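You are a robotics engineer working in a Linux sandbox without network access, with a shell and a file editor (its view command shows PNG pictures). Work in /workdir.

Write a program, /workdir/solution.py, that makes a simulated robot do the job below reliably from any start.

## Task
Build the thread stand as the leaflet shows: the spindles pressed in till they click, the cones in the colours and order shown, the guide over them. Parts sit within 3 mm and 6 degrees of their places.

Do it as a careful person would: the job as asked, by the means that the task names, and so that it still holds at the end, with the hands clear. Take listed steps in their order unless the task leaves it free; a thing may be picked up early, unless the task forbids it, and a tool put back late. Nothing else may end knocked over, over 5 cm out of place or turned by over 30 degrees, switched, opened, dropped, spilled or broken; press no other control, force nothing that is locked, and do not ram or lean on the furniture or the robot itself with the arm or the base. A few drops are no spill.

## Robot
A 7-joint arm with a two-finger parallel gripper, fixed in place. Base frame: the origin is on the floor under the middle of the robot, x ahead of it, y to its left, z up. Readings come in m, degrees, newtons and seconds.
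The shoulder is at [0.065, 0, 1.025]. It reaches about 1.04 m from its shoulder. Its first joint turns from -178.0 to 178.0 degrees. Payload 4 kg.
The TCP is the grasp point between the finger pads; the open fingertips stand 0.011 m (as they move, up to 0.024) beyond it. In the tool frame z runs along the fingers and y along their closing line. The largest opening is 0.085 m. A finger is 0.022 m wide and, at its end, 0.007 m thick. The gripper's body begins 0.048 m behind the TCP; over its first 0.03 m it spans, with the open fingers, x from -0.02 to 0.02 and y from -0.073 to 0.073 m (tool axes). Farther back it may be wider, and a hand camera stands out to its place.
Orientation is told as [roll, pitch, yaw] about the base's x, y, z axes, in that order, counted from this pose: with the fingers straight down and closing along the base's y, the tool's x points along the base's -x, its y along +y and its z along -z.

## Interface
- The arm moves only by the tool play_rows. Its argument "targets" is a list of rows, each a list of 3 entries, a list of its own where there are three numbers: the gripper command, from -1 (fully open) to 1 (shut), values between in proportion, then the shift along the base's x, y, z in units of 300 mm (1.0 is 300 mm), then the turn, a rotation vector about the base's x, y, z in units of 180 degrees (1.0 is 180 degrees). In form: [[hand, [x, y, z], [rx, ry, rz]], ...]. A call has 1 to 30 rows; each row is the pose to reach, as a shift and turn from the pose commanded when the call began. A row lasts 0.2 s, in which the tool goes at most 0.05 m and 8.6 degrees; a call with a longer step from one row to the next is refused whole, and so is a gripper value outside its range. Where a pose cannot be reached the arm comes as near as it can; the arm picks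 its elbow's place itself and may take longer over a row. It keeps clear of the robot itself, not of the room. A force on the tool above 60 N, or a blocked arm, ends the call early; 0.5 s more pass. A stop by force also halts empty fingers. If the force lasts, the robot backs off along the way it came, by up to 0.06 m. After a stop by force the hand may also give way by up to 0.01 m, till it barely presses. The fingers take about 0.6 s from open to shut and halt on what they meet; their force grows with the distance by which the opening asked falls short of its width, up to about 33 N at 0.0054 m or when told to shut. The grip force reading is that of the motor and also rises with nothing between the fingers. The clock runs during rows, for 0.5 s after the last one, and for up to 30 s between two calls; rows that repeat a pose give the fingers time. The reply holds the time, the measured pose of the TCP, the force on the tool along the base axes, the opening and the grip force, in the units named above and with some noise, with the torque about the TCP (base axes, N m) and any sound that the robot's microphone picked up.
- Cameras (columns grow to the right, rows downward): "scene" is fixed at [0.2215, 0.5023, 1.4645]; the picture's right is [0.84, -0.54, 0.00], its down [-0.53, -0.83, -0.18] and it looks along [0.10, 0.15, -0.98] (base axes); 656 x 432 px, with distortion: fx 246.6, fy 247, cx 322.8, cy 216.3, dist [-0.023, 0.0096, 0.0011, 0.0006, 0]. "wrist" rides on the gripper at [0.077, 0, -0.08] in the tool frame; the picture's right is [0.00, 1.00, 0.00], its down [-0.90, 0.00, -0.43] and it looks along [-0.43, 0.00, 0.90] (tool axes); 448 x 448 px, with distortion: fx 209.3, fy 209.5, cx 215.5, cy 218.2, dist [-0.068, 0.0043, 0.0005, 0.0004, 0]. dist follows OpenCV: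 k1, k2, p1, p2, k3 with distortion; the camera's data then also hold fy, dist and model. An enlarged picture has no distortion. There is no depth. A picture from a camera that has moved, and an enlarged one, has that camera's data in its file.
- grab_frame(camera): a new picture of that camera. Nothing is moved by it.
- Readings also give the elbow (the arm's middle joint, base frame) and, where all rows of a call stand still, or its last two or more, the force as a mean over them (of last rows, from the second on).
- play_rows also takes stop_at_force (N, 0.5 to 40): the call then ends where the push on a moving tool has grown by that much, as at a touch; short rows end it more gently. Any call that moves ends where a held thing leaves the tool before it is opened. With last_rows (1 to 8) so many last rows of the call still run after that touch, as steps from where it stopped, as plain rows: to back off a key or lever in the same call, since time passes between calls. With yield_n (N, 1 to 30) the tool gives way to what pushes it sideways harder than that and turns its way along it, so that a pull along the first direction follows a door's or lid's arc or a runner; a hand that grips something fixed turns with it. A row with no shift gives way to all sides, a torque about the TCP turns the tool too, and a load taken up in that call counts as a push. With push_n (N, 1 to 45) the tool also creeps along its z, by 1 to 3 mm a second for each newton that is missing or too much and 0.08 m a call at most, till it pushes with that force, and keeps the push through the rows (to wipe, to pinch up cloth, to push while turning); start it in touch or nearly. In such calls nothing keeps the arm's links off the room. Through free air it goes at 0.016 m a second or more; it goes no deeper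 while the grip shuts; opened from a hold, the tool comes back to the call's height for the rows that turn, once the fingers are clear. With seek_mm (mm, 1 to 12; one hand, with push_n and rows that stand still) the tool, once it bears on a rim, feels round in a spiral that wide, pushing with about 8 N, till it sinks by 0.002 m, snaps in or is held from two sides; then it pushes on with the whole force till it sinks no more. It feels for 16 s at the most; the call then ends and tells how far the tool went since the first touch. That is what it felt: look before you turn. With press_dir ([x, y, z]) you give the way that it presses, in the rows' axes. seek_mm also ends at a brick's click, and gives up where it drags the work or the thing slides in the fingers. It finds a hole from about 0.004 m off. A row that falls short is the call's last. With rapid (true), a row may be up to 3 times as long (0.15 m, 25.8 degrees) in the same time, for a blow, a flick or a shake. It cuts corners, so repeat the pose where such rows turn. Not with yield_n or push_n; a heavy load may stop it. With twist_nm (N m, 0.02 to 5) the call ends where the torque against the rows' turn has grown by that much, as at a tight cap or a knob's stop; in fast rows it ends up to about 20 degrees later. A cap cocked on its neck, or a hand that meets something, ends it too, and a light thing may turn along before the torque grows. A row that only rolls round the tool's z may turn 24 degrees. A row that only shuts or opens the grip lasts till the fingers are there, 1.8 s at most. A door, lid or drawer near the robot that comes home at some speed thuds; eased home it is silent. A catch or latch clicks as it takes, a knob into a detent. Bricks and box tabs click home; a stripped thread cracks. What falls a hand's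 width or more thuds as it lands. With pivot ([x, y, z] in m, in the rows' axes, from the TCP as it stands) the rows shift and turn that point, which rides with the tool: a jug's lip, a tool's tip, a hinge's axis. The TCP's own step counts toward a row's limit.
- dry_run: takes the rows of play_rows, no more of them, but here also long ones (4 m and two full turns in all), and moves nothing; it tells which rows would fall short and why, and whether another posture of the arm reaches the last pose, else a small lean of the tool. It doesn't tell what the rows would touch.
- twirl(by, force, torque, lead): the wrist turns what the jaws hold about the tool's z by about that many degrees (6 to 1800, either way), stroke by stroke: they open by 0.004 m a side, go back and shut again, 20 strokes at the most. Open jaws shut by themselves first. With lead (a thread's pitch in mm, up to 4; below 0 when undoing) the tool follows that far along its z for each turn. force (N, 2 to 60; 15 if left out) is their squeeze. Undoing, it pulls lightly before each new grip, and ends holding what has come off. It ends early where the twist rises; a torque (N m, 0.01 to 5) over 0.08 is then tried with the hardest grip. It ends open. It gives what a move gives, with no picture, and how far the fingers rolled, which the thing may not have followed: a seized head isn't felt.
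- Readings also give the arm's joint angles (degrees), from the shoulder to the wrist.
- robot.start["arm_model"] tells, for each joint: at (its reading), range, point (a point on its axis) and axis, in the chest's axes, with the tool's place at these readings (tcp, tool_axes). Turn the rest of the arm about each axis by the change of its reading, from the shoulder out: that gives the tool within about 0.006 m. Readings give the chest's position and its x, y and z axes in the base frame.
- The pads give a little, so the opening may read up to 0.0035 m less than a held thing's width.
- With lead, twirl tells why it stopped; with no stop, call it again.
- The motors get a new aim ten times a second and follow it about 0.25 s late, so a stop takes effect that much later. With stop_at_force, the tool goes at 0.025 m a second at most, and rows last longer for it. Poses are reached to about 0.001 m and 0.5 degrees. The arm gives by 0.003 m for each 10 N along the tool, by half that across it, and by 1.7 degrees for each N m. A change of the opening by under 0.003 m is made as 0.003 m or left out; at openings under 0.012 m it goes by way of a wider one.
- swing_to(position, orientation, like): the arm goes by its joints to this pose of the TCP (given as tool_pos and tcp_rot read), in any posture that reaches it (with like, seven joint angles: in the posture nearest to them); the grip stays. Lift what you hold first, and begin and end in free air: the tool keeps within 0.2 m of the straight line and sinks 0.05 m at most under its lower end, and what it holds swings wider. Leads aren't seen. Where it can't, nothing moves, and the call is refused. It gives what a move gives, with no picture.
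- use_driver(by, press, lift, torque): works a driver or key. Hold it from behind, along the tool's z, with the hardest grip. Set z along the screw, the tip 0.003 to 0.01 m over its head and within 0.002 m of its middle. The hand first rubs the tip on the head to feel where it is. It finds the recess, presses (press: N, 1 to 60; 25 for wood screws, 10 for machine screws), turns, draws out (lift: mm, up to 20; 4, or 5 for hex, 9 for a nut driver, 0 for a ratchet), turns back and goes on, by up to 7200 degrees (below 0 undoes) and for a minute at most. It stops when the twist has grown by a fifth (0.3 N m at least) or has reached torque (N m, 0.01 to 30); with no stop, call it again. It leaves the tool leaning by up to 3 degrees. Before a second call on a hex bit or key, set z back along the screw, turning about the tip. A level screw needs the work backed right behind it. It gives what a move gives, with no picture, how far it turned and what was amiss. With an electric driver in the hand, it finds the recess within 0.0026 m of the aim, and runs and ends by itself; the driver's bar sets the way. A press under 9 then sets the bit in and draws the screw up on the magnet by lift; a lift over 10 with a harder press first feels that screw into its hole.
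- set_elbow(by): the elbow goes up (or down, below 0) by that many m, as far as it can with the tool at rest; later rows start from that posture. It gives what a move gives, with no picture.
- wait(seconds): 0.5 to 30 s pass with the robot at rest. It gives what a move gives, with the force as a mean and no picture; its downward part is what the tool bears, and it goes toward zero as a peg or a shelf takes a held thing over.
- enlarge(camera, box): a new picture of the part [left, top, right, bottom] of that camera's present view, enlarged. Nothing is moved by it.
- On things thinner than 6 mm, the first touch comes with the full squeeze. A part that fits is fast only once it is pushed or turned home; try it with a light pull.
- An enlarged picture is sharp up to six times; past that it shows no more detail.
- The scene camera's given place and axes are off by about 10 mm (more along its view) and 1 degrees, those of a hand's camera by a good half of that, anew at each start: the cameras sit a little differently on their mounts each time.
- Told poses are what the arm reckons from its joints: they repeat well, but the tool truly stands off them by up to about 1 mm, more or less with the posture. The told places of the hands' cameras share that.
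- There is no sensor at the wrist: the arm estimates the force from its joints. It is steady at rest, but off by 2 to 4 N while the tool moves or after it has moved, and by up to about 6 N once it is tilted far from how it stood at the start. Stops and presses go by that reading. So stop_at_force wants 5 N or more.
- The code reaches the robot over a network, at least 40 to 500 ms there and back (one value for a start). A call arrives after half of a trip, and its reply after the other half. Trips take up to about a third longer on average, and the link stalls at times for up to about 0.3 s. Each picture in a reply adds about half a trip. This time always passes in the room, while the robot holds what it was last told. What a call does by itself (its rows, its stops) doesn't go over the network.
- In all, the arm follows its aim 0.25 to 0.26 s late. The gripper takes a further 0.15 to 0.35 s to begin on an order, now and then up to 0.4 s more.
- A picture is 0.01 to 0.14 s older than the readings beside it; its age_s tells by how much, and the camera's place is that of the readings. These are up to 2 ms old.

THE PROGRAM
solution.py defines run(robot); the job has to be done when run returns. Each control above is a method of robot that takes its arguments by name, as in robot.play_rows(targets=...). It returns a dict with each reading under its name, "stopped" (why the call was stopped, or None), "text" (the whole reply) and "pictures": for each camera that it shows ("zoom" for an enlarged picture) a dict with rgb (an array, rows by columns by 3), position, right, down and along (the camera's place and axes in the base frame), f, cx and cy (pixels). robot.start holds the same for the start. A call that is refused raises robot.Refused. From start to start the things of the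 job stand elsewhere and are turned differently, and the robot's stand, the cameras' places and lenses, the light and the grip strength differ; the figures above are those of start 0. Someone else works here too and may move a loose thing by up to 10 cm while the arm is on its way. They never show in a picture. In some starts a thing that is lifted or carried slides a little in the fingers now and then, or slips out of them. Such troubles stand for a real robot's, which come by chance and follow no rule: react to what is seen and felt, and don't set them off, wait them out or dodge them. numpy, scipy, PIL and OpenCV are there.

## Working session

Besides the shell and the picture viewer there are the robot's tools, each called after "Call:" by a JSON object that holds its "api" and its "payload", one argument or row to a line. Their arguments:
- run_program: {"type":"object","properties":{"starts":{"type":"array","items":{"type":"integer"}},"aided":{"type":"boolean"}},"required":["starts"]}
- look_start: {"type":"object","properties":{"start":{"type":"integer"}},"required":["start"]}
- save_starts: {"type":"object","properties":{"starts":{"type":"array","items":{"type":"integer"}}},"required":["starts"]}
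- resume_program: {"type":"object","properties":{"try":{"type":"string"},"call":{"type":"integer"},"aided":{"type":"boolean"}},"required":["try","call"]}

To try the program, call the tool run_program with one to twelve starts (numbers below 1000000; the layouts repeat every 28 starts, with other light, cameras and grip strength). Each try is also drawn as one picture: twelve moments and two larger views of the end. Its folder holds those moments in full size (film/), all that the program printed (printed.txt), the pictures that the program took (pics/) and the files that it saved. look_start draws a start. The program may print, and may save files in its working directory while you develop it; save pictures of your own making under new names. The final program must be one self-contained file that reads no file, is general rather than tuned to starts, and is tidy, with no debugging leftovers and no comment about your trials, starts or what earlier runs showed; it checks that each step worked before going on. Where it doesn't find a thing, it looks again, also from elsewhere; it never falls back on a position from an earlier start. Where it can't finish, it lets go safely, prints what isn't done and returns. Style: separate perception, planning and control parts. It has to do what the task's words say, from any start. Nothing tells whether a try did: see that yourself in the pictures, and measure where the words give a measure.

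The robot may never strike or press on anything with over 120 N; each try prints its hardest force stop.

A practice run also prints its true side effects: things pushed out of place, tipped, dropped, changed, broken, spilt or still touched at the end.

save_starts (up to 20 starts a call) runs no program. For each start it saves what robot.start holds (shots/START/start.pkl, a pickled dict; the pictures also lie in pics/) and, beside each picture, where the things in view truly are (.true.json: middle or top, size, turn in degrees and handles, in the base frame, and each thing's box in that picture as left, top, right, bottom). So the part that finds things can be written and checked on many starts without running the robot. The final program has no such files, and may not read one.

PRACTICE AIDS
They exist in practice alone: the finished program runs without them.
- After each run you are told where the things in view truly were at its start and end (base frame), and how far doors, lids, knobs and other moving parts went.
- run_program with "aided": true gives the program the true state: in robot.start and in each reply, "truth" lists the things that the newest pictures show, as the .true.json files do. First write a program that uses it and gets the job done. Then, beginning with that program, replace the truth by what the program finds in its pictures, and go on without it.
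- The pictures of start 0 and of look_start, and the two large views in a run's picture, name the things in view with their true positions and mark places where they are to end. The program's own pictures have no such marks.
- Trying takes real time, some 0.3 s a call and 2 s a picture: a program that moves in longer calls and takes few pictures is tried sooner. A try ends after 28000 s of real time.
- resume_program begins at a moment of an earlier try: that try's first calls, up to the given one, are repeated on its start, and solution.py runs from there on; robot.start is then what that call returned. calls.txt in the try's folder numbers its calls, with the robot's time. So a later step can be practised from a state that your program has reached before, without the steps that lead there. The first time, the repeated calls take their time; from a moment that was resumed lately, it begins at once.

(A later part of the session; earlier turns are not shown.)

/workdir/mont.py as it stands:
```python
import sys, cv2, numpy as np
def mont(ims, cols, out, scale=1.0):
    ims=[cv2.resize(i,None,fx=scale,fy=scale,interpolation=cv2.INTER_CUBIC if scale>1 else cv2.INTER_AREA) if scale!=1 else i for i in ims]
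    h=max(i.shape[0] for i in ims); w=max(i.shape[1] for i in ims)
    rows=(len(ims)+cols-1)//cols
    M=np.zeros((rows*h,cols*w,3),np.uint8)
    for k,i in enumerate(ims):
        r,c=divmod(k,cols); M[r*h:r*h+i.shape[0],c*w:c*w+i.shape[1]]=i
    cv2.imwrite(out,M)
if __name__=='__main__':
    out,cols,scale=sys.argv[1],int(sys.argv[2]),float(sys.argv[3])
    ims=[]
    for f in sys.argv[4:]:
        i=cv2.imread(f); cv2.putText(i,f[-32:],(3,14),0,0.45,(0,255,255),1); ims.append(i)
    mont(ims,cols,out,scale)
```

Call:
{"api": "run_program", "payload": {
  "starts": [1,2,3,4,5,7,8,9,10,11,14,27],
  "aided": true
}}

```text
start 1: the program ran to its end; ended at 32 s after 13 calls; force stops 0; side effects: none; picture: runs/013_start1/film.png
truly, at the start (base frame, m): cone holder middle [0.424, 0.266, 0.77], turned -45.0 degrees; white thread cone middle [0.063, 0.659, 0.805], turned 47.0 degrees; cone holder middle [0.485, 0.171, 0.77], turned -8.0 degrees; red thread cone middle [0.263, 0.702, 0.805], turned -45.0 degrees; cone holder middle [0.495, 0.337, 0.77], turned -45.0 degrees; yellow thread cone middle [0.138, 0.58, 0.805], turned -69.0 degrees; cone holder middle [0.614, 0.249, 0.766], turned 111.0 degrees; blue thread cone middle [0.196, 0.635, 0.805], turned -45.0 degrees; mast middle [0.328, 0.47, 0.764], turned -131.0 degrees; thread guide middle [0.275, 0.416, 0.77], turned -45.0 degrees; spindle middle [0.543, 0.423, 0.805], turned -45.0 degrees; spindle middle [0.573, 0.393, 0.805], turned -45.0 degrees; spindle middle [0.604, 0.362, 0.805], turned -45.0 degrees; spindle middle [0.634, 0.332, 0.805], turned -45.0 degrees; thread stand job board middle [0.338, 0.48, 0.758], turned -45.0 degrees; thread stand base middle [0.393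, 0.535, 0.773], turned -45.0 degrees
truly, at the end (base frame, m): cone holder middle [0.424, 0.266, 0.77], turned -45.0 degrees; white thread cone middle [0.063, 0.659, 0.805], turned 47.0 degrees; cone holder middle [0.485, 0.171, 0.77], turned -8.0 degrees; red thread cone middle [0.263, 0.702, 0.805], turned -45.0 degrees; cone holder middle [0.495, 0.337, 0.77], turned -45.0 degrees; yellow thread cone middle [0.138, 0.58, 0.805], turned -69.0 degrees; cone holder middle [0.614, 0.249, 0.766], turned 111.0 degrees; blue thread cone middle [0.196, 0.635, 0.805], turned -45.0 degrees; mast middle [0.328, 0.47, 0.764], turned -131.0 degrees; thread guide middle [0.275, 0.416, 0.77], turned -45.0 degrees; spindle middle [0.543, 0.423, 0.805], turned -45.0 degrees; spindle middle [0.573, 0.393, 0.805], turned -45.0 degrees; spindle middle [0.604, 0.362, 0.805], turned -45.0 degrees; spindle middle [0.634, 0.332, 0.805], turned -45.0 degrees; thread stand job board middle [0.338, 0.48, 0.758], turned -45.0 degrees; thread stand base middle [0.393, 0.535, 0.773], turned -45.0 degrees
5 [ 34.  18.  13. 114. -54.  55.  66.]
calls 13 real 88 sim 31.4

start 2: the program ran to its end; ended at 30 s after 13 calls; force stops 0; side effects: none; picture: runs/013_start2/film.png
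truly, at the start (base frame, m): cone holder middle [0.424, 0.337, 0.77], turned -45.0 degrees; white thread cone middle [0.11, 0.75, 0.805], turned -105.0 degrees; cone holder middle [0.486, 0.275, 0.77], turned -45.0 degrees; red thread cone middle [0.263, 0.773, 0.805], turned -45.0 degrees; cone holder middle [0.495, 0.407, 0.77], turned -45.0 degrees; yellow thread cone middle [0.146, 0.623, 0.805], turned -68.0 degrees; cone holder middle [0.572, 0.306, 0.77], turned -52.0 degrees; blue thread cone middle [0.055, 0.666, 0.805], turned 127.0 degrees; mast middle [0.328, 0.54, 0.764], turned -131.0 degrees; thread guide middle [0.275, 0.487, 0.77], turned -45.0 degrees; spindle middle [0.543, 0.494, 0.805], turned -45.0 degrees; spindle middle [0.573, 0.463, 0.805], turned -45.0 degrees; spindle middle [0.604, 0.433, 0.805], turned -45.0 degrees; spindle middle [0.634, 0.403, 0.805], turned -45.0 degrees
truly, at the end (base frame, m): cone holder middle [0.424, 0.337, 0.77], turned -45.0 degrees; white thread cone middle [0.11, 0.75, 0.805], turned -105.0 degrees; cone holder middle [0.486, 0.275, 0.77], turned -45.0 degrees; red thread cone middle [0.263, 0.773, 0.805], turned -45.0 degrees; cone holder middle [0.495, 0.407, 0.77], turned -45.0 degrees; yellow thread cone middle [0.146, 0.623, 0.805], turned -68.0 degrees; cone holder middle [0.572, 0.306, 0.77], turned -52.0 degrees; blue thread cone middle [0.055, 0.666, 0.805], turned 127.0 degrees; mast middle [0.328, 0.54, 0.764], turned -131.0 degrees; thread guide middle [0.275, 0.487, 0.77], turned -45.0 degrees; spindle middle [0.543, 0.494, 0.805], turned -45.0 degrees; spindle middle [0.573, 0.463, 0.805], turned -45.0 degrees; spindle middle [0.604, 0.433, 0.805], turned -45.0 degrees; spindle middle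 [0.634, 0.403, 0.805], turned -45.0 degrees; thread stand job board middle [0.338, 0.55, 0.758], turned -45.0 degrees; thread stand base middle [0.393, 0.605, 0.773], turned -45.0 degrees
5 [  0.  24. -53. 122. -10.  12.  14.]
calls 13 real 74 sim 29.2

start 3: the program ran to its end; ended at 26 s after 13 calls; force stops 0; side effects: none; picture: runs/013_start3/film.png
truly, at the start (base frame, m): cone holder middle [0.353, 0.387, 0.77], turned 155.0 degrees; white thread cone middle [0.048, 0.683, 0.805], turned 50.0 degrees; cone holder middle [0.407, 0.258, 0.77], turned 174.0 degrees; red thread cone middle [-0.01, 0.796, 0.797], turned 171.0 degrees; cone holder middle [0.448, 0.436, 0.77], turned 126.0 degrees; yellow thread cone middle [0.083, 0.606, 0.805], turned 52.0 degrees; cone holder middle [0.542, 0.345, 0.77], turned 150.0 degrees; blue thread cone middle [0.126, 0.706, 0.805], turned -45.0 degrees; mast middle [0.257, 0.54, 0.764], turned -134.0 degrees; thread guide middle [0.204, 0.487, 0.77], turned -45.0 degrees; spindle middle [0.472, 0.494, 0.805], turned -45.0 degrees; spindle middle [0.503, 0.463, 0.805], turned -45.0 degrees; spindle middle [0.533, 0.433, 0.805], turned -45.0 degrees; spindle middle [0.564, 0.402, 0.805], turned -45.0 degrees; thread stand job board middle [0.267, 0.55, 0.758], turned -45.0 degrees; thread stand base middle [0.322, 0.605, 0.773], turned -45.0 degrees
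truly, at the end (base frame, m): cone holder middle [0.353, 0.387, 0.77], turned 155.0 degrees; white thread cone middle [0.048, 0.683, 0.805], turned 50.0 degrees; cone holder middle [0.407, 0.258, 0.77], turned 174.0 degrees; red thread cone middle [-0.01, 0.796, 0.797], turned 171.0 degrees; cone holder middle [0.448, 0.436, 0.77], turned 126.0 degrees; yellow thread cone middle [0.083, 0.606, 0.805], turned 52.0 degrees; cone holder middle [0.542, 0.345, 0.77], turned 150.0 degrees; blue thread cone middle [0.126, 0.706, 0.805], turned -45.0 degrees; mast middle [0.257, 0.54, 0.764], turned -134.0 degrees; thread guide middle [0.204, 0.487, 0.77], turned -45.0 degrees; spindle middle [0.472, 0.494, 0.805], turned -45.0 degrees; spindle middle [0.503, 0.463, 0.805], turned -45.0 degrees; spindle middle [0.533, 0.433, 0.805], turned -45.0 degrees; spindle middle [0.564, 0.402, 0.805], turned -45.0 degrees; thread stand job board middle [0.267, 0.55, 0.758], turned -45.0 degrees; thread stand base middle [0.322, 0.605, 0.773], turned -45.0 degrees
5 [ 25.  17. -18. 114. -47.  38.  46.]
calls 13 real 75 sim 26.2

start 4: the program ran to its end; ended at 29 s after 13 calls; force stops 0; side effects: none; picture: runs/013_start4/film.png
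truly, at the start (base frame, m): cone holder middle [0.438, 0.219, 0.77], turned 137.0 degrees; white thread cone middle [0.04, 0.653, 0.805], turned -135.0 degrees; cone holder middle [0.496, 0.137, 0.767], turned 63.0 degrees; red thread cone middle [0.228, 0.667, 0.805], turned -45.0 degrees; cone holder middle [0.46, 0.301, 0.77], turned -45.0 degrees; yellow thread cone middle [0.001, 0.583, 0.805], turned -23.0 degrees; cone holder middle [0.571, 0.202, 0.766], turned 128.0 degrees; blue thread cone middle [0.12, 0.506, 0.805], turned 153.0 degrees; mast middle [0.293, 0.434, 0.764], turned -130.0 degrees; thread guide middle [0.239, 0.381, 0.77], turned -45.0 degrees; spindle middle [0.508, 0.387, 0.805], turned -45.0 degrees; spindle middle [0.538, 0.357, 0.805], turned -45.0 degrees; spindle middle [0.569, 0.327, 0.805], turned -45.0 degrees; spindle middle [0.599, 0.296, 0.805], turned -45.0 degrees
truly, at the end (base frame, m): cone holder middle [0.438, 0.219, 0.77], turned 137.0 degrees; white thread cone middle [0.04, 0.653, 0.805], turned -135.0 degrees; cone holder middle [0.496, 0.137, 0.767], turned 63.0 degrees; red thread cone middle [0.228, 0.667, 0.805], turned -45.0 degrees; cone holder middle [0.46, 0.301, 0.77], turned -45.0 degrees; yellow thread cone middle [0.001, 0.583, 0.805], turned -23.0 degrees; cone holder middle [0.571, 0.202, 0.766], turned 128.0 degrees; blue thread cone middle [0.12, 0.506, 0.805], turned 153.0 degrees; mast middle [0.293, 0.434, 0.764], turned -130.0 degrees; thread guide middle [0.239, 0.381, 0.77], turned -45.0 degrees; spindle middle [0.508, 0.387, 0.805], turned -45.0 degrees; spindle middle [0.538, 0.357, 0.805], turned -45.0 degrees; spindle middle [0.569, 0.327, 0.805], turned -45.0 degrees; spindle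 middle [0.599, 0.296, 0.805], turned -45.0 degrees; thread stand job board middle [0.303, 0.444, 0.758], turned -45.0 degrees; thread stand base middle [0.358, 0.499, 0.773], turned -45.0 degrees
5 [-35.  45. -86. 120.  22.  36.  -4.]
calls 13 real 83 sim 28.3

start 5: the program ran to its end; ended at 7 s after 1 calls; force stops 0; side effects: none; picture: runs/013_start5/film.png
truly, at the start (base frame, m): cone holder middle [0.394, 0.206, 0.77], turned 148.0 degrees; white thread cone middle [0.003, 0.611, 0.805], turned -117.0 degrees; cone holder middle [0.448, 0.13, 0.77], turned 105.0 degrees; red thread cone middle [0.228, 0.667, 0.805], turned -45.0 degrees; cone holder middle [0.459, 0.301, 0.77], turned -45.0 degrees; yellow thread cone middle [0.1, 0.487, 0.805], turned -20.0 degrees; cone holder middle [0.542, 0.233, 0.77], turned -36.0 degrees; blue thread cone middle [0.161, 0.6, 0.805], turned -45.0 degrees; mast middle [0.293, 0.434, 0.764], turned -131.0 degrees; thread guide middle [0.239, 0.381, 0.77], turned -45.0 degrees; spindle middle [0.508, 0.388, 0.805], turned -45.0 degrees; spindle middle [0.538, 0.357, 0.805], turned -45.0 degrees; spindle middle [0.568, 0.327, 0.805], turned -45.0 degrees; spindle middle [0.599, 0.297, 0.805], turned -45.0 degrees
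truly, at the end (base frame, m): cone holder middle [0.394, 0.206, 0.77], turned 148.0 degrees; white thread cone middle [0.003, 0.611, 0.805], turned -117.0 degrees; cone holder middle [0.448, 0.13, 0.77], turned 105.0 degrees; red thread cone middle [0.228, 0.667, 0.805], turned -45.0 degrees; cone holder middle [0.459, 0.301, 0.77], turned -45.0 degrees; yellow thread cone middle [0.1, 0.487, 0.805], turned -20.0 degrees; cone holder middle [0.542, 0.233, 0.77], turned -36.0 degrees; blue thread cone middle [0.161, 0.6, 0.805], turned -45.0 degrees; mast middle [0.293, 0.434, 0.764], turned -131.0 degrees; thread guide middle [0.239, 0.381, 0.77], turned -45.0 degrees; spindle middle [0.508, 0.388, 0.805], turned -45.0 degrees; spindle middle [0.538, 0.357, 0.805], turned -45.0 degrees; spindle middle [0.568, 0.327, 0.805], turned -45.0 degrees; spindle middle [0.599, 0.297, 0.805], turned -45.0 degrees; thread stand job board middle [0.302, 0.444, 0.758], turned -45.0 degrees; thread stand base middle [0.358, 0.499, 0.773], turned -45.0 degrees
Traceback (most recent call last):
  File "solution.py", line 1178, in run
    try: _run(r)
         ~~~~^^^
  File "solution.py", line 1158, in run
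    views=list(job.looks(FIRST_LOOKS))
  File "solution.py", line 1149, in looks
    view = self.go_look(*apply(self.world.board, np.array([aim, eye]) * MM), roll * DEG)
  File "solution.py", line 1143, in go_look
    self.arm.move(way[0][1:])
    ~~~~~~~~~~~~~^^^^^^^^^^^^
  File "solution.py", line 1045, in move
    raise Setback(f"the arm was held up ({self.stopped})")
<run_path>.Setback: the arm was held up (None)

calls 1 real 17 sim 6.8

start 7: the program ran to its end; ended at 2 s after 1 calls; force stops 0; side effects: none; picture: runs/013_start7/film.png
truly, at the start (base frame, m): cone holder middle [0.366, 0.27, 0.77], turned -148.0 degrees; white thread cone middle [-0.045, 0.641, 0.805], turned -134.0 degrees; cone holder middle [0.445, 0.15, 0.766], turned -150.0 degrees; red thread cone middle [0.045, 0.658, 0.805], turned 140.0 degrees; cone holder middle [0.424, 0.337, 0.77], turned -45.0 degrees; yellow thread cone middle [0.055, 0.564, 0.805], turned -45.0 degrees; cone holder middle [0.486, 0.274, 0.77], turned -45.0 degrees; blue thread cone middle [0.194, 0.79, 0.796], turned 98.0 degrees; mast middle [0.257, 0.47, 0.764], turned -131.0 degrees; thread guide middle [0.204, 0.416, 0.77], turned -45.0 degrees; spindle middle [0.472, 0.423, 0.805], turned -45.0 degrees; spindle middle [0.503, 0.392, 0.805], turned -45.0 degrees; spindle middle [0.533, 0.362, 0.805], turned -45.0 degrees; spindle middle [0.564, 0.332, 0.805], turned -45.0 degrees; green thread cone middle [0.101, 0.73, 0.805], turned -45.0 degrees; thread stand job board middle [0.267, 0.479, 0.758], turned -45.0 degrees
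truly, at the end (base frame, m): cone holder middle [0.366, 0.27, 0.77], turned -148.0 degrees; white thread cone middle [-0.045, 0.641, 0.805], turned -134.0 degrees; cone holder middle [0.445, 0.15, 0.766], turned -150.0 degrees; red thread cone middle [0.045, 0.658, 0.805], turned 140.0 degrees; cone holder middle [0.424, 0.337, 0.77], turned -45.0 degrees; yellow thread cone middle [0.055, 0.564, 0.805], turned -45.0 degrees; cone holder middle [0.486, 0.274, 0.77], turned -45.0 degrees; blue thread cone middle [0.194, 0.79, 0.796], turned 98.0 degrees; mast middle [0.257, 0.47, 0.764], turned -131.0 degrees; thread guide middle [0.204, 0.416, 0.77], turned -45.0 degrees; spindle middle [0.472, 0.423, 0.805], turned -45.0 degrees; spindle middle [0.503, 0.392, 0.805], turned -45.0 degrees; spindle middle [0.533, 0.362, 0.805], turned -45.0 degrees; spindle middle [0.564, 0.332, 0.805], turned -45.0 degrees; green thread cone middle [0.101, 0.73, 0.805], turned -45.0 degrees; thread stand job board middle [0.267, 0.479, 0.758], turned -45.0 degrees
Traceback (most recent call last):
  File "solution.py", line 1178, in run
    try: _run(r)
         ~~~~^^^
  File "solution.py", line 1158, in run
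    views=list(job.looks(FIRST_LOOKS))
  File "solution.py", line 1149, in looks
    view = self.go_look(*apply(self.world.board, np.array([aim, eye]) * MM), roll * DEG)
  File "solution.py", line 1143, in go_look
    self.arm.move(way[0][1:])
    ~~~~~~~~~~~~~^^^^^^^^^^^^
  File "solution.py", line 1045, in move
    raise Setback(f"the arm was held up ({self.stopped})")
<run_path>.Setback: the arm was held up (stopped in row 3: the arm was blocked (arm near the robot's body); the commanded pose is now the measured one)

calls 1 real 5 sim 1.9

start 8: the program ran to its end; ended at 28 s after 13 calls; force stops 0; side effects: none; picture: runs/013_start8/film.png
truly, at the start (base frame, m): cone holder middle [0.269, 0.362, 0.77], turned 98.0 degrees; white thread cone middle [-0.077, 0.685, 0.805], turned -119.0 degrees; cone holder middle [0.381, 0.241, 0.768], turned -105.0 degrees; red thread cone middle [0.122, 0.773, 0.805], turned -45.0 degrees; cone holder middle [0.406, 0.357, 0.77], turned -148.0 degrees; yellow thread cone middle [0.008, 0.642, 0.805], turned 159.0 degrees; cone holder middle [0.504, 0.478, 0.765], turned -115.0 degrees; blue thread cone middle [0.055, 0.706, 0.805], turned -45.0 degrees; mast middle [0.186, 0.54, 0.764], turned -131.0 degrees; thread guide middle [0.133, 0.487, 0.77], turned -45.0 degrees; spindle middle [0.401, 0.494, 0.805], turned -45.0 degrees; spindle middle [0.432, 0.463, 0.805], turned -45.0 degrees; spindle middle [0.462, 0.433, 0.805], turned -45.0 degrees; spindle middle [0.493, 0.403, 0.805], turned -45.0 degrees
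truly, at the end (base frame, m): cone holder middle [0.269, 0.362, 0.77], turned 98.0 degrees; white thread cone middle [-0.077, 0.685, 0.805], turned -119.0 degrees; cone holder middle [0.381, 0.241, 0.768], turned -105.0 degrees; red thread cone middle [0.122, 0.773, 0.805], turned -45.0 degrees; cone holder middle [0.406, 0.357, 0.77], turned -148.0 degrees; yellow thread cone middle [0.008, 0.642, 0.805], turned 159.0 degrees; cone holder middle [0.504, 0.478, 0.765], turned -115.0 degrees; blue thread cone middle [0.055, 0.706, 0.805], turned -45.0 degrees; mast middle [0.186, 0.54, 0.764], turned -131.0 degrees; thread guide middle [0.133, 0.487, 0.77], turned -45.0 degrees; spindle middle [0.401, 0.494, 0.805], turned -45.0 degrees; spindle middle [0.432, 0.463, 0.805], turned -45.0 degrees; spindle middle [0.462, 0.433, 0.805], turned -45.0 degrees; spindle middle [0.493, 0.403, 0.805], turned -45.0 degrees; thread stand job board middle [0.196, 0.55, 0.758], turned -45.0 degrees; thread stand base middle [0.251, 0.605, 0.773], turned -45.0 degrees
5 [ 46.  14. -25. 120.  -6.  21.   7.]
calls 13 real 79 sim 27.9

start 9: the program ran to its end; ended at 30 s after 14 calls; force stops 0; side effects: none; picture: runs/013_start9/film.png
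truly, at the start (base frame, m): cone holder middle [0.409, 0.262, 0.77], turned 81.0 degrees; white thread cone middle [0.097, 0.656, 0.805], turned -45.0 degrees; cone holder middle [0.486, 0.204, 0.77], turned -45.0 degrees; red thread cone middle [0.301, 0.842, 0.761], turned 120.0 degrees; cone holder middle [0.495, 0.337, 0.77], turned -45.0 degrees; yellow thread cone middle [0.091, 0.561, 0.805], turned -36.0 degrees; cone holder middle [0.678, 0.377, 0.765], turned -96.0 degrees; blue thread cone middle [0.177, 0.622, 0.805], turned 42.0 degrees; mast middle [0.328, 0.47, 0.764], turned -132.0 degrees; thread guide middle [0.275, 0.416, 0.77], turned -45.0 degrees; spindle middle [0.543, 0.423, 0.805], turned -45.0 degrees; spindle middle [0.573, 0.393, 0.805], turned -45.0 degrees; spindle middle [0.604, 0.362, 0.805], turned -45.0 degrees; spindle middle [0.634, 0.332, 0.805], turned -45.0 degrees; thread stand job board middle [0.338, 0.48, 0.758], turned -45.0 degrees; thread stand base middle [0.393, 0.535, 0.773], turned -45.0 degrees
truly, at the end (base frame, m): cone holder middle [0.409, 0.262, 0.77], turned 81.0 degrees; white thread cone middle [0.097, 0.656, 0.805], turned -45.0 degrees; cone holder middle [0.486, 0.204, 0.77], turned -45.0 degrees; red thread cone middle [0.301, 0.842, 0.761], turned 120.0 degrees; cone holder middle [0.495, 0.337, 0.77], turned -45.0 degrees; yellow thread cone middle [0.091, 0.561, 0.805], turned -36.0 degrees; cone holder middle [0.678, 0.377, 0.765], turned -96.0 degrees; blue thread cone middle [0.177, 0.622, 0.805], turned 42.0 degrees; mast middle [0.328, 0.47, 0.764], turned -132.0 degrees; thread guide middle [0.275, 0.416, 0.77], turned -45.0 degrees; spindle middle [0.543, 0.423, 0.805], turned -45.0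 degrees; spindle middle [0.573, 0.393, 0.805], turned -45.0 degrees; spindle middle [0.604, 0.362, 0.805], turned -45.0 degrees; spindle middle [0.634, 0.332, 0.805], turned -45.0 degrees; thread stand job board middle [0.338, 0.48, 0.758], turned -45.0 degrees; thread stand base middle [0.393, 0.535, 0.773], turned -45.0 degrees
5 [ 32.   9.   4. 127. -60.  35.  69.]
calls 14 real 76 sim 29.6

start 10: the program ran to its end; ended at 30 s after 13 calls; force stops 0; side effects: none; picture: runs/013_start10/film.png
truly, at the start (base frame, m): cone holder middle [0.367, 0.248, 0.77], turned 177.0 degrees; white thread cone middle [-0.007, 0.59, 0.805], turned 81.0 degrees; cone holder middle [0.482, 0.12, 0.767], turned 120.0 degrees; red thread cone middle [0.222, 0.763, 0.797], turned 27.0 degrees; cone holder middle [0.493, 0.323, 0.77], turned -123.0 degrees; yellow thread cone middle [0.129, 0.521, 0.805], turned 10.0 degrees; cone holder middle [0.557, 0.262, 0.77], turned 146.0 degrees; blue thread cone middle [0.097, 0.622, 0.805], turned 73.0 degrees; mast middle [0.293, 0.434, 0.764], turned -132.0 degrees; thread guide middle [0.239, 0.381, 0.77], turned -45.0 degrees; spindle middle [0.508, 0.388, 0.805], turned -45.0 degrees; spindle middle [0.538, 0.357, 0.805], turned -45.0 degrees; spindle middle [0.568, 0.327, 0.805], turned -45.0 degrees; spindle middle [0.599, 0.297, 0.805], turned -45.0 degrees; thread stand job board middle [0.302, 0.444, 0.758], turned -45.0 degrees; thread stand base middle [0.358, 0.499, 0.773], turned -45.0 degrees
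truly, at the end (base frame, m): cone holder middle [0.367, 0.248, 0.77], turned 177.0 degrees; white thread cone middle [-0.007, 0.59, 0.805], turned 81.0 degrees; cone holder middle [0.482, 0.12, 0.767], turned 120.0 degrees; red thread cone middle [0.222, 0.763, 0.797], turned 27.0 degrees; cone holder middle [0.493, 0.323, 0.77], turned -123.0 degrees; yellow thread cone middle [0.129, 0.521, 0.805], turned 10.0 degrees; cone holder middle [0.557, 0.262, 0.77], turned 146.0 degrees; blue thread cone middle [0.097, 0.622, 0.805], turned 73.0 degrees; mast middle [0.293, 0.434, 0.764], turned -132.0 degrees; thread guide middle [0.239, 0.381, 0.77], turned -45.0 degrees; spindle middle [0.508, 0.388, 0.805], turned -45.0 degrees; spindle middle [0.538, 0.357, 0.805], turned -45.0 degrees; spindle middle [0.568, 0.327, 0.805], turned -45.0 degrees; spindle middle [0.599, 0.297, 0.805], turned -45.0 degrees; thread stand job board middle [0.302, 0.444, 0.758], turned -45.0 degrees; thread stand base middle [0.358, 0.499, 0.773], turned -45.0 degrees
5 [ 14.  16.  -3. 121. -50.  51.  70.]
calls 13 real 72 sim 28.9

start 11: the program ran to its end; ended at 28 s after 13 calls; force stops 0; side effects: none; picture: runs/013_start11/film.png
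truly, at the start (base frame, m): cone holder middle [0.354, 0.316, 0.77], turned -33.0 degrees; white thread cone middle [0.035, 0.711, 0.805], turned -176.0 degrees; cone holder middle [0.47, 0.177, 0.767], turned 42.0 degrees; red thread cone middle [0.228, 0.738, 0.805], turned -45.0 degrees; cone holder middle [0.46, 0.372, 0.77], turned -45.0 degrees; yellow thread cone middle [0.097, 0.617, 0.805], turned 50.0 degrees; cone holder middle [0.536, 0.304, 0.77], turned 56.0 degrees; blue thread cone middle [0.161, 0.67, 0.805], turned -45.0 degrees; mast middle [0.293, 0.505, 0.764], turned -131.0 degrees; thread guide middle [0.239, 0.452, 0.77], turned -45.0 degrees; spindle middle [0.508, 0.458, 0.805], turned -45.0 degrees; spindle middle [0.538, 0.428, 0.805], turned -45.0 degrees; spindle middle [0.569, 0.397, 0.805], turned -45.0 degrees; spindle middle [0.599, 0.367, 0.805], turned -45.0 degrees; thread stand job board middle [0.303, 0.515, 0.758], turned -45.0 degrees; thread stand base middle [0.358, 0.57, 0.773], turned -45.0 degrees
truly, at the end (base frame, m): cone holder middle [0.354, 0.316, 0.77], turned -33.0 degrees; white thread cone middle [0.035, 0.711, 0.805], turned -176.0 degrees; cone holder middle [0.47, 0.177, 0.767], turned 42.0 degrees; red thread cone middle [0.228, 0.738, 0.805], turned -45.0 degrees; cone holder middle [0.46, 0.372, 0.77], turned -45.0 degrees; yellow thread cone middle [0.097, 0.617, 0.805], turned 50.0 degrees; cone holder middle [0.536, 0.304, 0.77], turned 56.0 degrees; blue thread cone middle [0.161, 0.67, 0.805], turned -45.0 degrees; mast middle [0.293, 0.505, 0.764], turned -131.0 degrees; thread guide middle [0.239, 0.452, 0.77], turned -45.0 degrees; spindle middle [0.508, 0.458, 0.805], turned -45.0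 degrees; spindle middle [0.538, 0.428, 0.805], turned -45.0 degrees; spindle middle [0.569, 0.397, 0.805], turned -45.0 degrees; spindle middle [0.599, 0.367, 0.805], turned -45.0 degrees; thread stand job board middle [0.303, 0.515, 0.758], turned -45.0 degrees; thread stand base middle [0.358, 0.57, 0.773], turned -45.0 degrees
5 [ 28.  18.  -0. 115. -51.  48.  60.]
calls 13 real 80 sim 27.4

start 14: the program ran to its end; ended at 28 s after 13 calls; force stops 0; side effects: none; picture: runs/013_start14/film.png
truly, at the start (base frame, m): cone holder middle [0.325, 0.238, 0.77], turned -25.0 degrees; white thread cone middle [-0.055, 0.692, 0.805], turned 4.0 degrees; cone holder middle [0.373, 0.149, 0.766], turned -16.0 degrees; red thread cone middle [0.104, 0.767, 0.805], turned 167.0 degrees; cone holder middle [0.353, 0.337, 0.77], turned -45.0 degrees; yellow thread cone middle [-0.076, 0.571, 0.805], turned -14.0 degrees; cone holder middle [0.416, 0.275, 0.77], turned -45.0 degrees; blue thread cone middle [0.015, 0.601, 0.805], turned -45.0 degrees; mast middle [0.186, 0.47, 0.764], turned -130.0 degrees; thread guide middle [0.161, 0.381, 0.768], turned -44.0 degrees; spindle middle [0.401, 0.423, 0.805], turned -45.0 degrees; spindle middle [0.432, 0.393, 0.805], turned -45.0 degrees; spindle middle [0.462, 0.362, 0.805], turned -45.0 degrees; spindle middle [0.493, 0.332, 0.805], turned -45.0 degrees; green thread cone middle [0.03, 0.73, 0.805], turned -45.0 degrees; thread stand job board middle [0.196, 0.479, 0.758], turned -45.0 degrees
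truly, at the end (base frame, m): cone holder middle [0.325, 0.238, 0.77], turned -25.0 degrees; white thread cone middle [-0.055, 0.692, 0.805], turned 4.0 degrees; cone holder middle [0.373, 0.149, 0.766], turned -16.0 degrees; red thread cone middle [0.104, 0.767, 0.805], turned 167.0 degrees; cone holder middle [0.353, 0.337, 0.77], turned -45.0 degrees; yellow thread cone middle [-0.076, 0.571, 0.805], turned -14.0 degrees; cone holder middle [0.416, 0.275, 0.77], turned -45.0 degrees; blue thread cone middle [0.015, 0.601, 0.805], turned -45.0 degrees; mast middle [0.186, 0.47, 0.764], turned -130.0 degrees; thread guide middle [0.161, 0.381, 0.768], turned -44.0 degrees; spindle middle [0.401, 0.423, 0.805], turned -45.0 degrees; spindle middle [0.432, 0.393, 0.805], turned -45.0 degrees; spindle middle [0.462, 0.362, 0.805], turned -45.0 degrees; spindle middle [0.493, 0.332, 0.805], turned -45.0 degrees; thread stand job board middle [0.196, 0.479, 0.758], turned -45.0 degrees; thread stand base middle [0.252, 0.535, 0.773], turned -45.0 degrees
5 [ 42.  10. -22. 125. -18.  22.  23.]
calls 13 real 82 sim 28.0

start 27: the program ran to its end; ended at 30 s after 13 calls; force stops 0; side effects: none; picture: runs/013_start27/film.png
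truly, at the start (base frame, m): cone holder middle [0.32, 0.26, 0.77], turned -38.0 degrees; white thread cone middle [0.001, 0.692, 0.805], turned -33.0 degrees; cone holder middle [0.416, 0.204, 0.77], turned -45.0 degrees; red thread cone middle [0.237, 0.822, 0.761], turned -68.0 degrees; cone holder middle [0.406, 0.318, 0.77], turned -80.0 degrees; yellow thread cone middle [0.049, 0.522, 0.805], turned -128.0 degrees; cone holder middle [0.523, 0.256, 0.77], turned 0.0 degrees; blue thread cone middle [0.096, 0.615, 0.805], turned -149.0 degrees; mast middle [0.257, 0.47, 0.764], turned -133.0 degrees; thread guide middle [0.224, 0.417, 0.757], turned 133.0 degrees; spindle middle [0.472, 0.423, 0.805], turned -45.0 degrees; spindle middle [0.503, 0.392, 0.805], turned -45.0 degrees; spindle middle [0.533, 0.362, 0.805], turned -45.0 degrees; spindle middle [0.564, 0.332, 0.805], turned -45.0 degrees; thread stand job board middle [0.267, 0.479, 0.758], turned -45.0 degrees; thread stand base middle [0.322, 0.535, 0.773], turned -45.0 degrees
truly, at the end (base frame, m): cone holder middle [0.32, 0.26, 0.77], turned -38.0 degrees; white thread cone middle [0.001, 0.692, 0.805], turned -33.0 degrees; cone holder middle [0.416, 0.204, 0.77], turned -45.0 degrees; red thread cone middle [0.237, 0.822, 0.761], turned -68.0 degrees; cone holder middle [0.406, 0.318, 0.77], turned -80.0 degrees; yellow thread cone middle [0.049, 0.522, 0.805], turned -128.0 degrees; cone holder middle [0.523, 0.256, 0.77], turned 0.0 degrees; blue thread cone middle [0.096, 0.615, 0.805], turned -149.0 degrees; mast middle [0.257, 0.47, 0.764], turned -133.0 degrees; thread guide middle [0.224, 0.417, 0.757], turned 133.0 degrees; spindle middle [0.472, 0.423, 0.805], turned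 -45.0 degrees; spindle middle [0.503, 0.392, 0.805], turned -45.0 degrees; spindle middle [0.533, 0.362, 0.805], turned -45.0 degrees; spindle middle [0.564, 0.332, 0.805], turned -45.0 degrees; thread stand job board middle [0.267, 0.479, 0.758], turned -45.0 degrees; thread stand base middle [0.322, 0.535, 0.773], turned -45.0 degrees
5 [ 16.  14.  -9. 125. -53.  45.  68.]
calls 13 real 74 sim 29.3
```

```bash
cd /workdir && ls -la --time-style=full-iso runs/013*/log.pkl; du -sh runs; df -h . | tail -1
```

```text
-rw-r--r-- 1 agent agent 5720839 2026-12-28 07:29:31.586717188 +0000 runs/013_start1/log.pkl
-rw-r--r-- 1 agent agent 5720643 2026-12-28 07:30:01.190577544 +0000 runs/013_start10/log.pkl
-rw-r--r-- 1 agent agent 5720929 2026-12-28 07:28:45.000900342 +0000 runs/013_start11/log.pkl
-rw-r--r-- 1 agent agent 5721087 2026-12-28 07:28:50.828514649 +0000 runs/013_start14/log.pkl
-rw-r--r-- 1 agent agent 5720540 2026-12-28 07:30:10.369965174 +0000 runs/013_start2/log.pkl
-rw-r--r-- 1 agent agent 5720547 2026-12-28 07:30:14.419509005 +0000 runs/013_start27/log.pkl
-rw-r--r-- 1 agent agent 5720096 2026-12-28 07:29:28.560567503 +0000 runs/013_start3/log.pkl
-rw-r--r-- 1 agent agent 5720613 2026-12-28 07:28:54.156514752 +0000 runs/013_start4/log.pkl
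-rw-r--r-- 1 agent agent 1462577 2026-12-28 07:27:45.831959086 +0000 runs/013_start5/log.pkl
-rw-r--r-- 1 agent agent 1463064 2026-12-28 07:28:16.297324244 +0000 runs/013_start7/log.pkl
-rw-r--r-- 1 agent agent 5720738 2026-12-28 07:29:30.167570232 +0000 runs/013_start8/log.pkl
-rw-r--r-- 1 agent agent 5724340 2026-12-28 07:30:14.988517251 +0000 runs/013_start9/log.pkl
294M	runs
/dev/vda        252G  1.8G   80G   3% /
```

View /workdir/runs/012_start0/film.png

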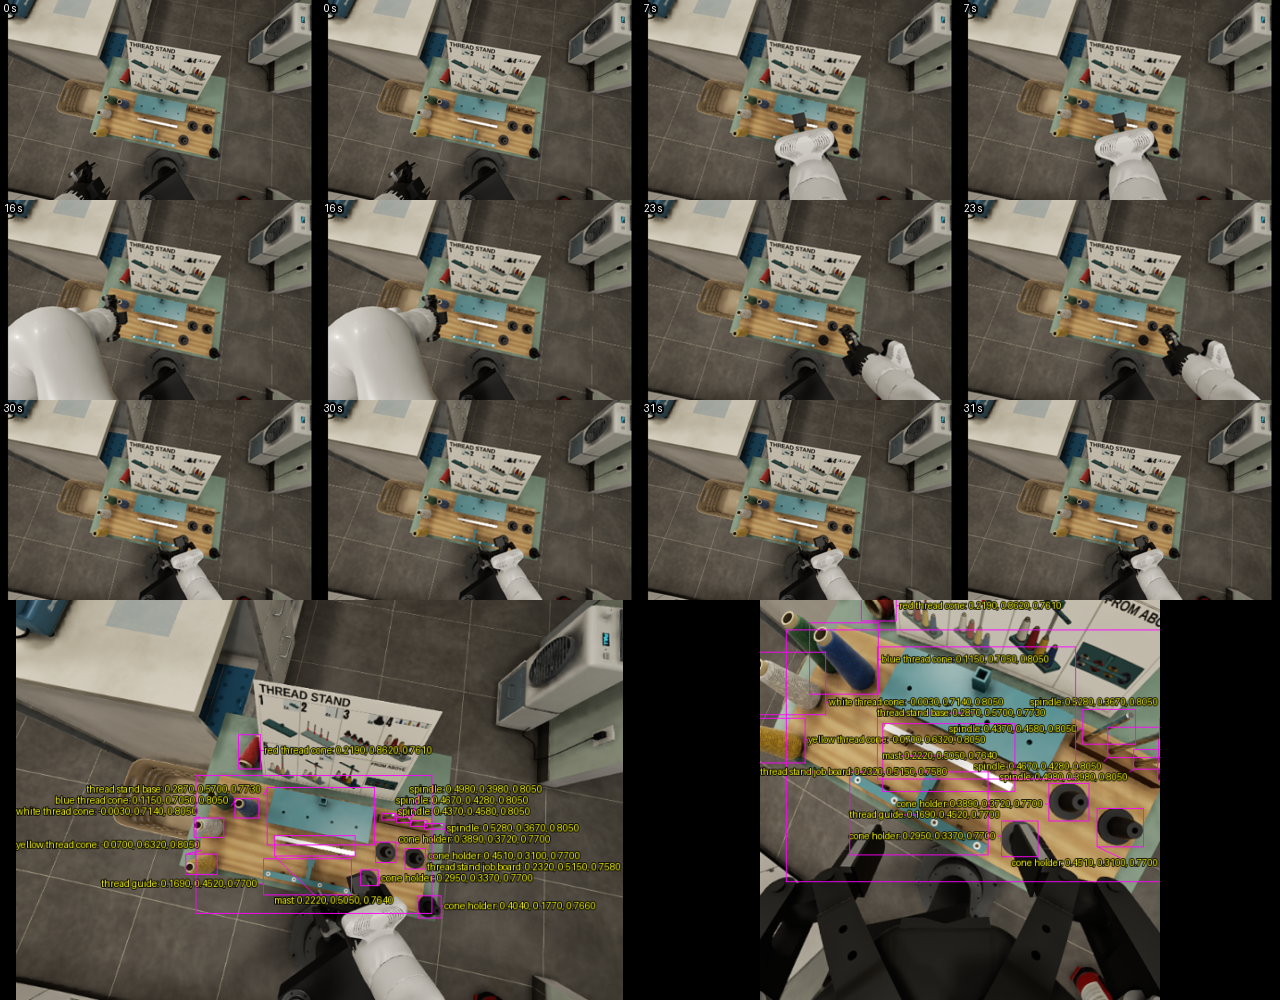

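```bash
cd /workdir && cat > tmp/t7.py <<'E'
from dv import *
from g_job import *
for s in (5,7):
    st,L=pickle.load(open(f'runs/013_start{s}/log.pkl','rb'))
    print(s,st['tool_pos'],st['tcp_rot'],st['joint angles'],st['elbow'],st['chest position'])
    for n,kw,o,t in L:
        print(o['text'][:900]); print(np.array([np.r_[r[1]]*300 for r in kw['targets']]).round()[::2].T); print(np.array([np.r_[r[2]]*180 for r in kw['targets']]).round()[::2].T)
for s in range(28):
    st=pickle.load(open(f'shots/{s}/start.pkl','rb'))
    print(s,st['tool_pos'],st['tcp_rot'],st['joint angles'],st['chest position'][2])
E
./py tmp/t7.py
```

```text
5 [0.4998, 0.0167, 1.0759] [0.0, 0.0, 0.0] [135.2, -43.5, 86.9, 81.2, 44.0, 98.4, 138.5] [0.27, -0.192, 1.3352] [-0.0001, 0.0001, 1.0249]
time_s: 6.8
tool_pos: [0.3067, 0.3907, 1.0763]
tcp_rot: [3.0, 16.9, -106.3]
wrist_force: [1.3, -1.5, -1.5]
wrist_torque: [0.19, 0.28, 0.07]
width: 0.0853
grip_force: 0.0
joint angles: [175.3, -29.6, 89.7, 95.4, 37.2, 70.0, -16.6]
elbow: [0.2619, -0.005, 1.3939]
out of reach, approached as far as the arm can: row 22 (row 22: joint 1 at its end (1 is at the shoulder); short by 0.009 m and 2.0 degrees)
joints allow a turn about the tool's z of: [160.0, -190.0]
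chest position: [-0.0001, 0.0001, 1.0249]
chest axes: [[1.0, 0.0, 0.0], [0.0, 1.0, 0.0], [0.0, 0.0, 1.0]]
[[  -3.  -24.  -57.  -95. -128. -149. -153. -160. -171. -183. -193. -197. -197.]
 [   3.   24.   57.   95.  129.  150.  158.  195.  254.  317.  367.  388.  388.]
 [   0.    0.    0.    0.    0.    0.    0.    0.    0.    0.    0.    0.   -3.]]
[[   0.    1.    3.    6.    8.    9.   10.   11.   13.   16.   17.   18.   18.]
 [  -0.   -1.   -1.   -1.   -0.    0.    0.    1.    3.    6.    8.    9.    9.]
 [  -1.   -9.  -22.  -36.  -48.  -56.  -58.  -67.  -80.  -93. -104. -109. -109.]]
7 [-0.0487, 0.4569, 1.0091] [-0.1, 0.0, 0.0] [94.5, 24.5, -13.2, 82.8, 5.7, 73.4, 71.8] [0.0519, 0.1729, 1.4081] [-0.0001, -0.0001, 1.0249]
time_s: 1.9
tool_pos: [-0.0493, 0.4572, 1.0259]
tcp_rot: [0.1, 0.0, 0.0]
wrist_force: [-0.3, 0.7, 0.5]
wrist_torque: [-0.02, -0.05, -0.02]
width: 0.085
grip_force: 0.2
joint angles: [94.2, 23.9, -13.9, 80.7, 5.8, 76.0, 71.7]
elbow: [0.0531, 0.1688, 1.4101]
joints allow a turn about the tool's z of: [0.0, -150.0]
chest position: [-0.0001, -0.0001, 1.0249]
chest axes: [[1.0, 0.0, 0.0], [0.0, 1.0, 0.0], [0.0, 0.0, 1.0]]
stops so far: 1
stopped in row 3: the arm was blocked (arm near the robot's body); the commanded pose is now the measured one
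[[  0.   0.   2.  16.  41.  75. 114. 156. 199. 238. 272. 297. 311. 313.]
 [  0.   0.  -0.  -0.  -1.  -1.  -1.  -2.  -2.  -3.  -3.  -4.  -4.  -4.]
 [ 14.  77.  92.  92.  92.  92.  92.  92.  92.  92.  92.  92.  92.  92.]]
[[  -0.   -0.    0.    1.    2.    4.    6.    9.   12.   14.   16.   17.   18.   18.]
 [  -0.   -0.   -0.   -0.   -1.   -1.   -1.    0.    2.    4.    6.    8.    9.    9.]
 [  -0.   -0.   -1.   -6.  -14.  -26.  -40.  -55.  -70.  -83.  -95. -104. -108. -109.]]
0 [-0.0402, 0.4585, 1.0252] [0.1, 0.0, 0.0] [94.0, 23.7, -12.4, 81.0, 5.1, 75.8, 73.4] 1.0247
1 [0.3263, 0.3237, 1.0465] [0.0, 0.0, 0.1] [48.6, 15.8, -2.4, 87.8, 0.7, 76.4, 129.0] 1.0248
2 [0.433, 0.1548, 1.0778] [0.0, 0.0, 0.1] [-19.9, 23.1, -62.7, 84.6, 20.5, 84.7, 137.3] 1.0249
3 [0.1856, 0.4126, 1.0625] [0.0, 0.0, 0.0] [72.7, 16.9, -0.2, 83.3, 0.0, 79.9, 107.0] 1.0246
4 [0.5018, 0.0077, 0.9942] [-0.1, 0.0, 0.1] [-41.8, 44.5, -81.2, 89.0, 44.2, 84.6, 138.9] 1.0248
5 [0.4998, 0.0167, 1.0759] [0.0, 0.0, 0.0] [135.2, -43.5, 86.9, 81.2, 44.0, 98.4, 138.5] 1.0249
6 [0.0951, 0.4504, 1.0147] [0.2, 0.0, 0.1] [82.9, 21.1, -3.5, 86.2, 1.3, 72.6, 93.5] 1.0249
7 [-0.0487, 0.4569, 1.0091] [-0.1, 0.0, 0.0] [94.5, 24.5, -13.2, 82.8, 5.7, 73.4, 71.8] 1.0249
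8 [0.4551, 0.2962, 1.0706] [0.0, -0.1, 0.1] [31.1, 25.9, -9.4, 68.9, 4.2, 85.5, 140.1] 1.0248
9 [0.2125, 0.4075, 1.0179] [0.0, 0.0, 0.1] [67.4, 18.9, -2.6, 88.8, 0.9, 72.3, 109.9] 1.0249
10 [0.2183, 0.4044, 1.0861] [0.0, 0.0, 0.0] [67.1, 16.8, -2.0, 79.0, 0.6, 84.1, 110.9] 1.0248
11 [0.1634, 0.45, 1.0259] [0.0, 0.0, 0.0] [77.4, 22.0, 0.8, 82.7, -0.3, 75.3, 103.4] 1.0248
12 [0.046, 0.4345, 1.0296] [0.0, 0.0, 0.0] [91.5, 18.3, -0.2, 87.4, 0.1, 74.3, 88.3] 1.025
13 [0.0857, 0.452, 1.0205] [0.0, 0.0, 0.0] [84.3, 21.1, -3.2, 85.1, 1.2, 73.8, 92.4] 1.0248
14 [-0.0766, 0.4538, 1.0054] [0.1, 0.0, 0.0] [93.9, 25.8, -19.6, 82.4, 8.8, 73.2, 65.7] 1.0248
15 [0.1987, 0.4146, 1.0413] [0.0, 0.0, 0.1] [70.2, 18.3, -1.6, 85.3, 0.5, 76.4, 108.3] 1.0247
16 [0.4779, 0.0921, 1.0261] [0.0, 0.0, 0.1] [-28.2, 30.7, -65.1, 87.7, 28.1, 79.6, 141.1] 1.0247
17 [0.347, 0.2534, 1.0382] [0.0, 0.0, -0.1] [32.0, 11.7, -11.3, 95.1, 2.3, 73.5, 136.2] 1.0249
18 [0.454, 0.2987, 1.0562] [0.0, 0.0, 0.1] [33.7, 25.9, -5.4, 71.2, 2.4, 83.0, 141.1] 1.0247
19 [0.3838, 0.2686, 1.0286] [0.0, 0.0, 0.1] [28.6, 17.3, -14.7, 89.7, 4.5, 73.5, 136.1] 1.0249
20 [0.4298, 0.1636, 1.0247] [0.0, 0.0, 0.1] [-4.3, 18.4, -37.8, 92.6, 11.7, 72.9, 144.6] 1.0249
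21 [0.4489, 0.3061, 1.0583] [0.0, 0.0, 0.0] [35.0, 25.9, -5.0, 70.8, 2.2, 83.4, 140.2] 1.0246
22 [0.463, 0.2844, 1.0401] [0.0, 0.0, 0.0] [28.1, 26.5, -11.4, 73.7, 5.1, 80.3, 140.8] 1.025
23 [0.2362, 0.3945, 1.0462] [0.0, 0.0, 0.0] [65.8, 17.4, 0.0, 85.7, 0.0, 76.9, 114.2] 1.0248
24 [0.4559, 0.0632, 1.0574] [0.1, 0.0, 0.0] [-34.7, 24.1, -64.2, 88.2, 21.8, 81.4, 149.2] 1.0248
25 [0.262, 0.351, 1.0218] [0.0, 0.0, 0.0] [58.9, 14.8, -1.3, 93.8, 0.4, 71.4, 119.8] 1.0249
26 [-0.041, 0.4423, 1.0306] [0.0, -0.1, 0.3] [92.3, 21.7, -15.3, 83.2, 5.8, 75.9, 72.2] 1.0248
27 [0.188, 0.4135, 1.0392] [0.0, 0.0, 0.1] [72.4, 17.7, -0.3, 86.5, 0.1, 75.8, 107.4] 1.0249
```

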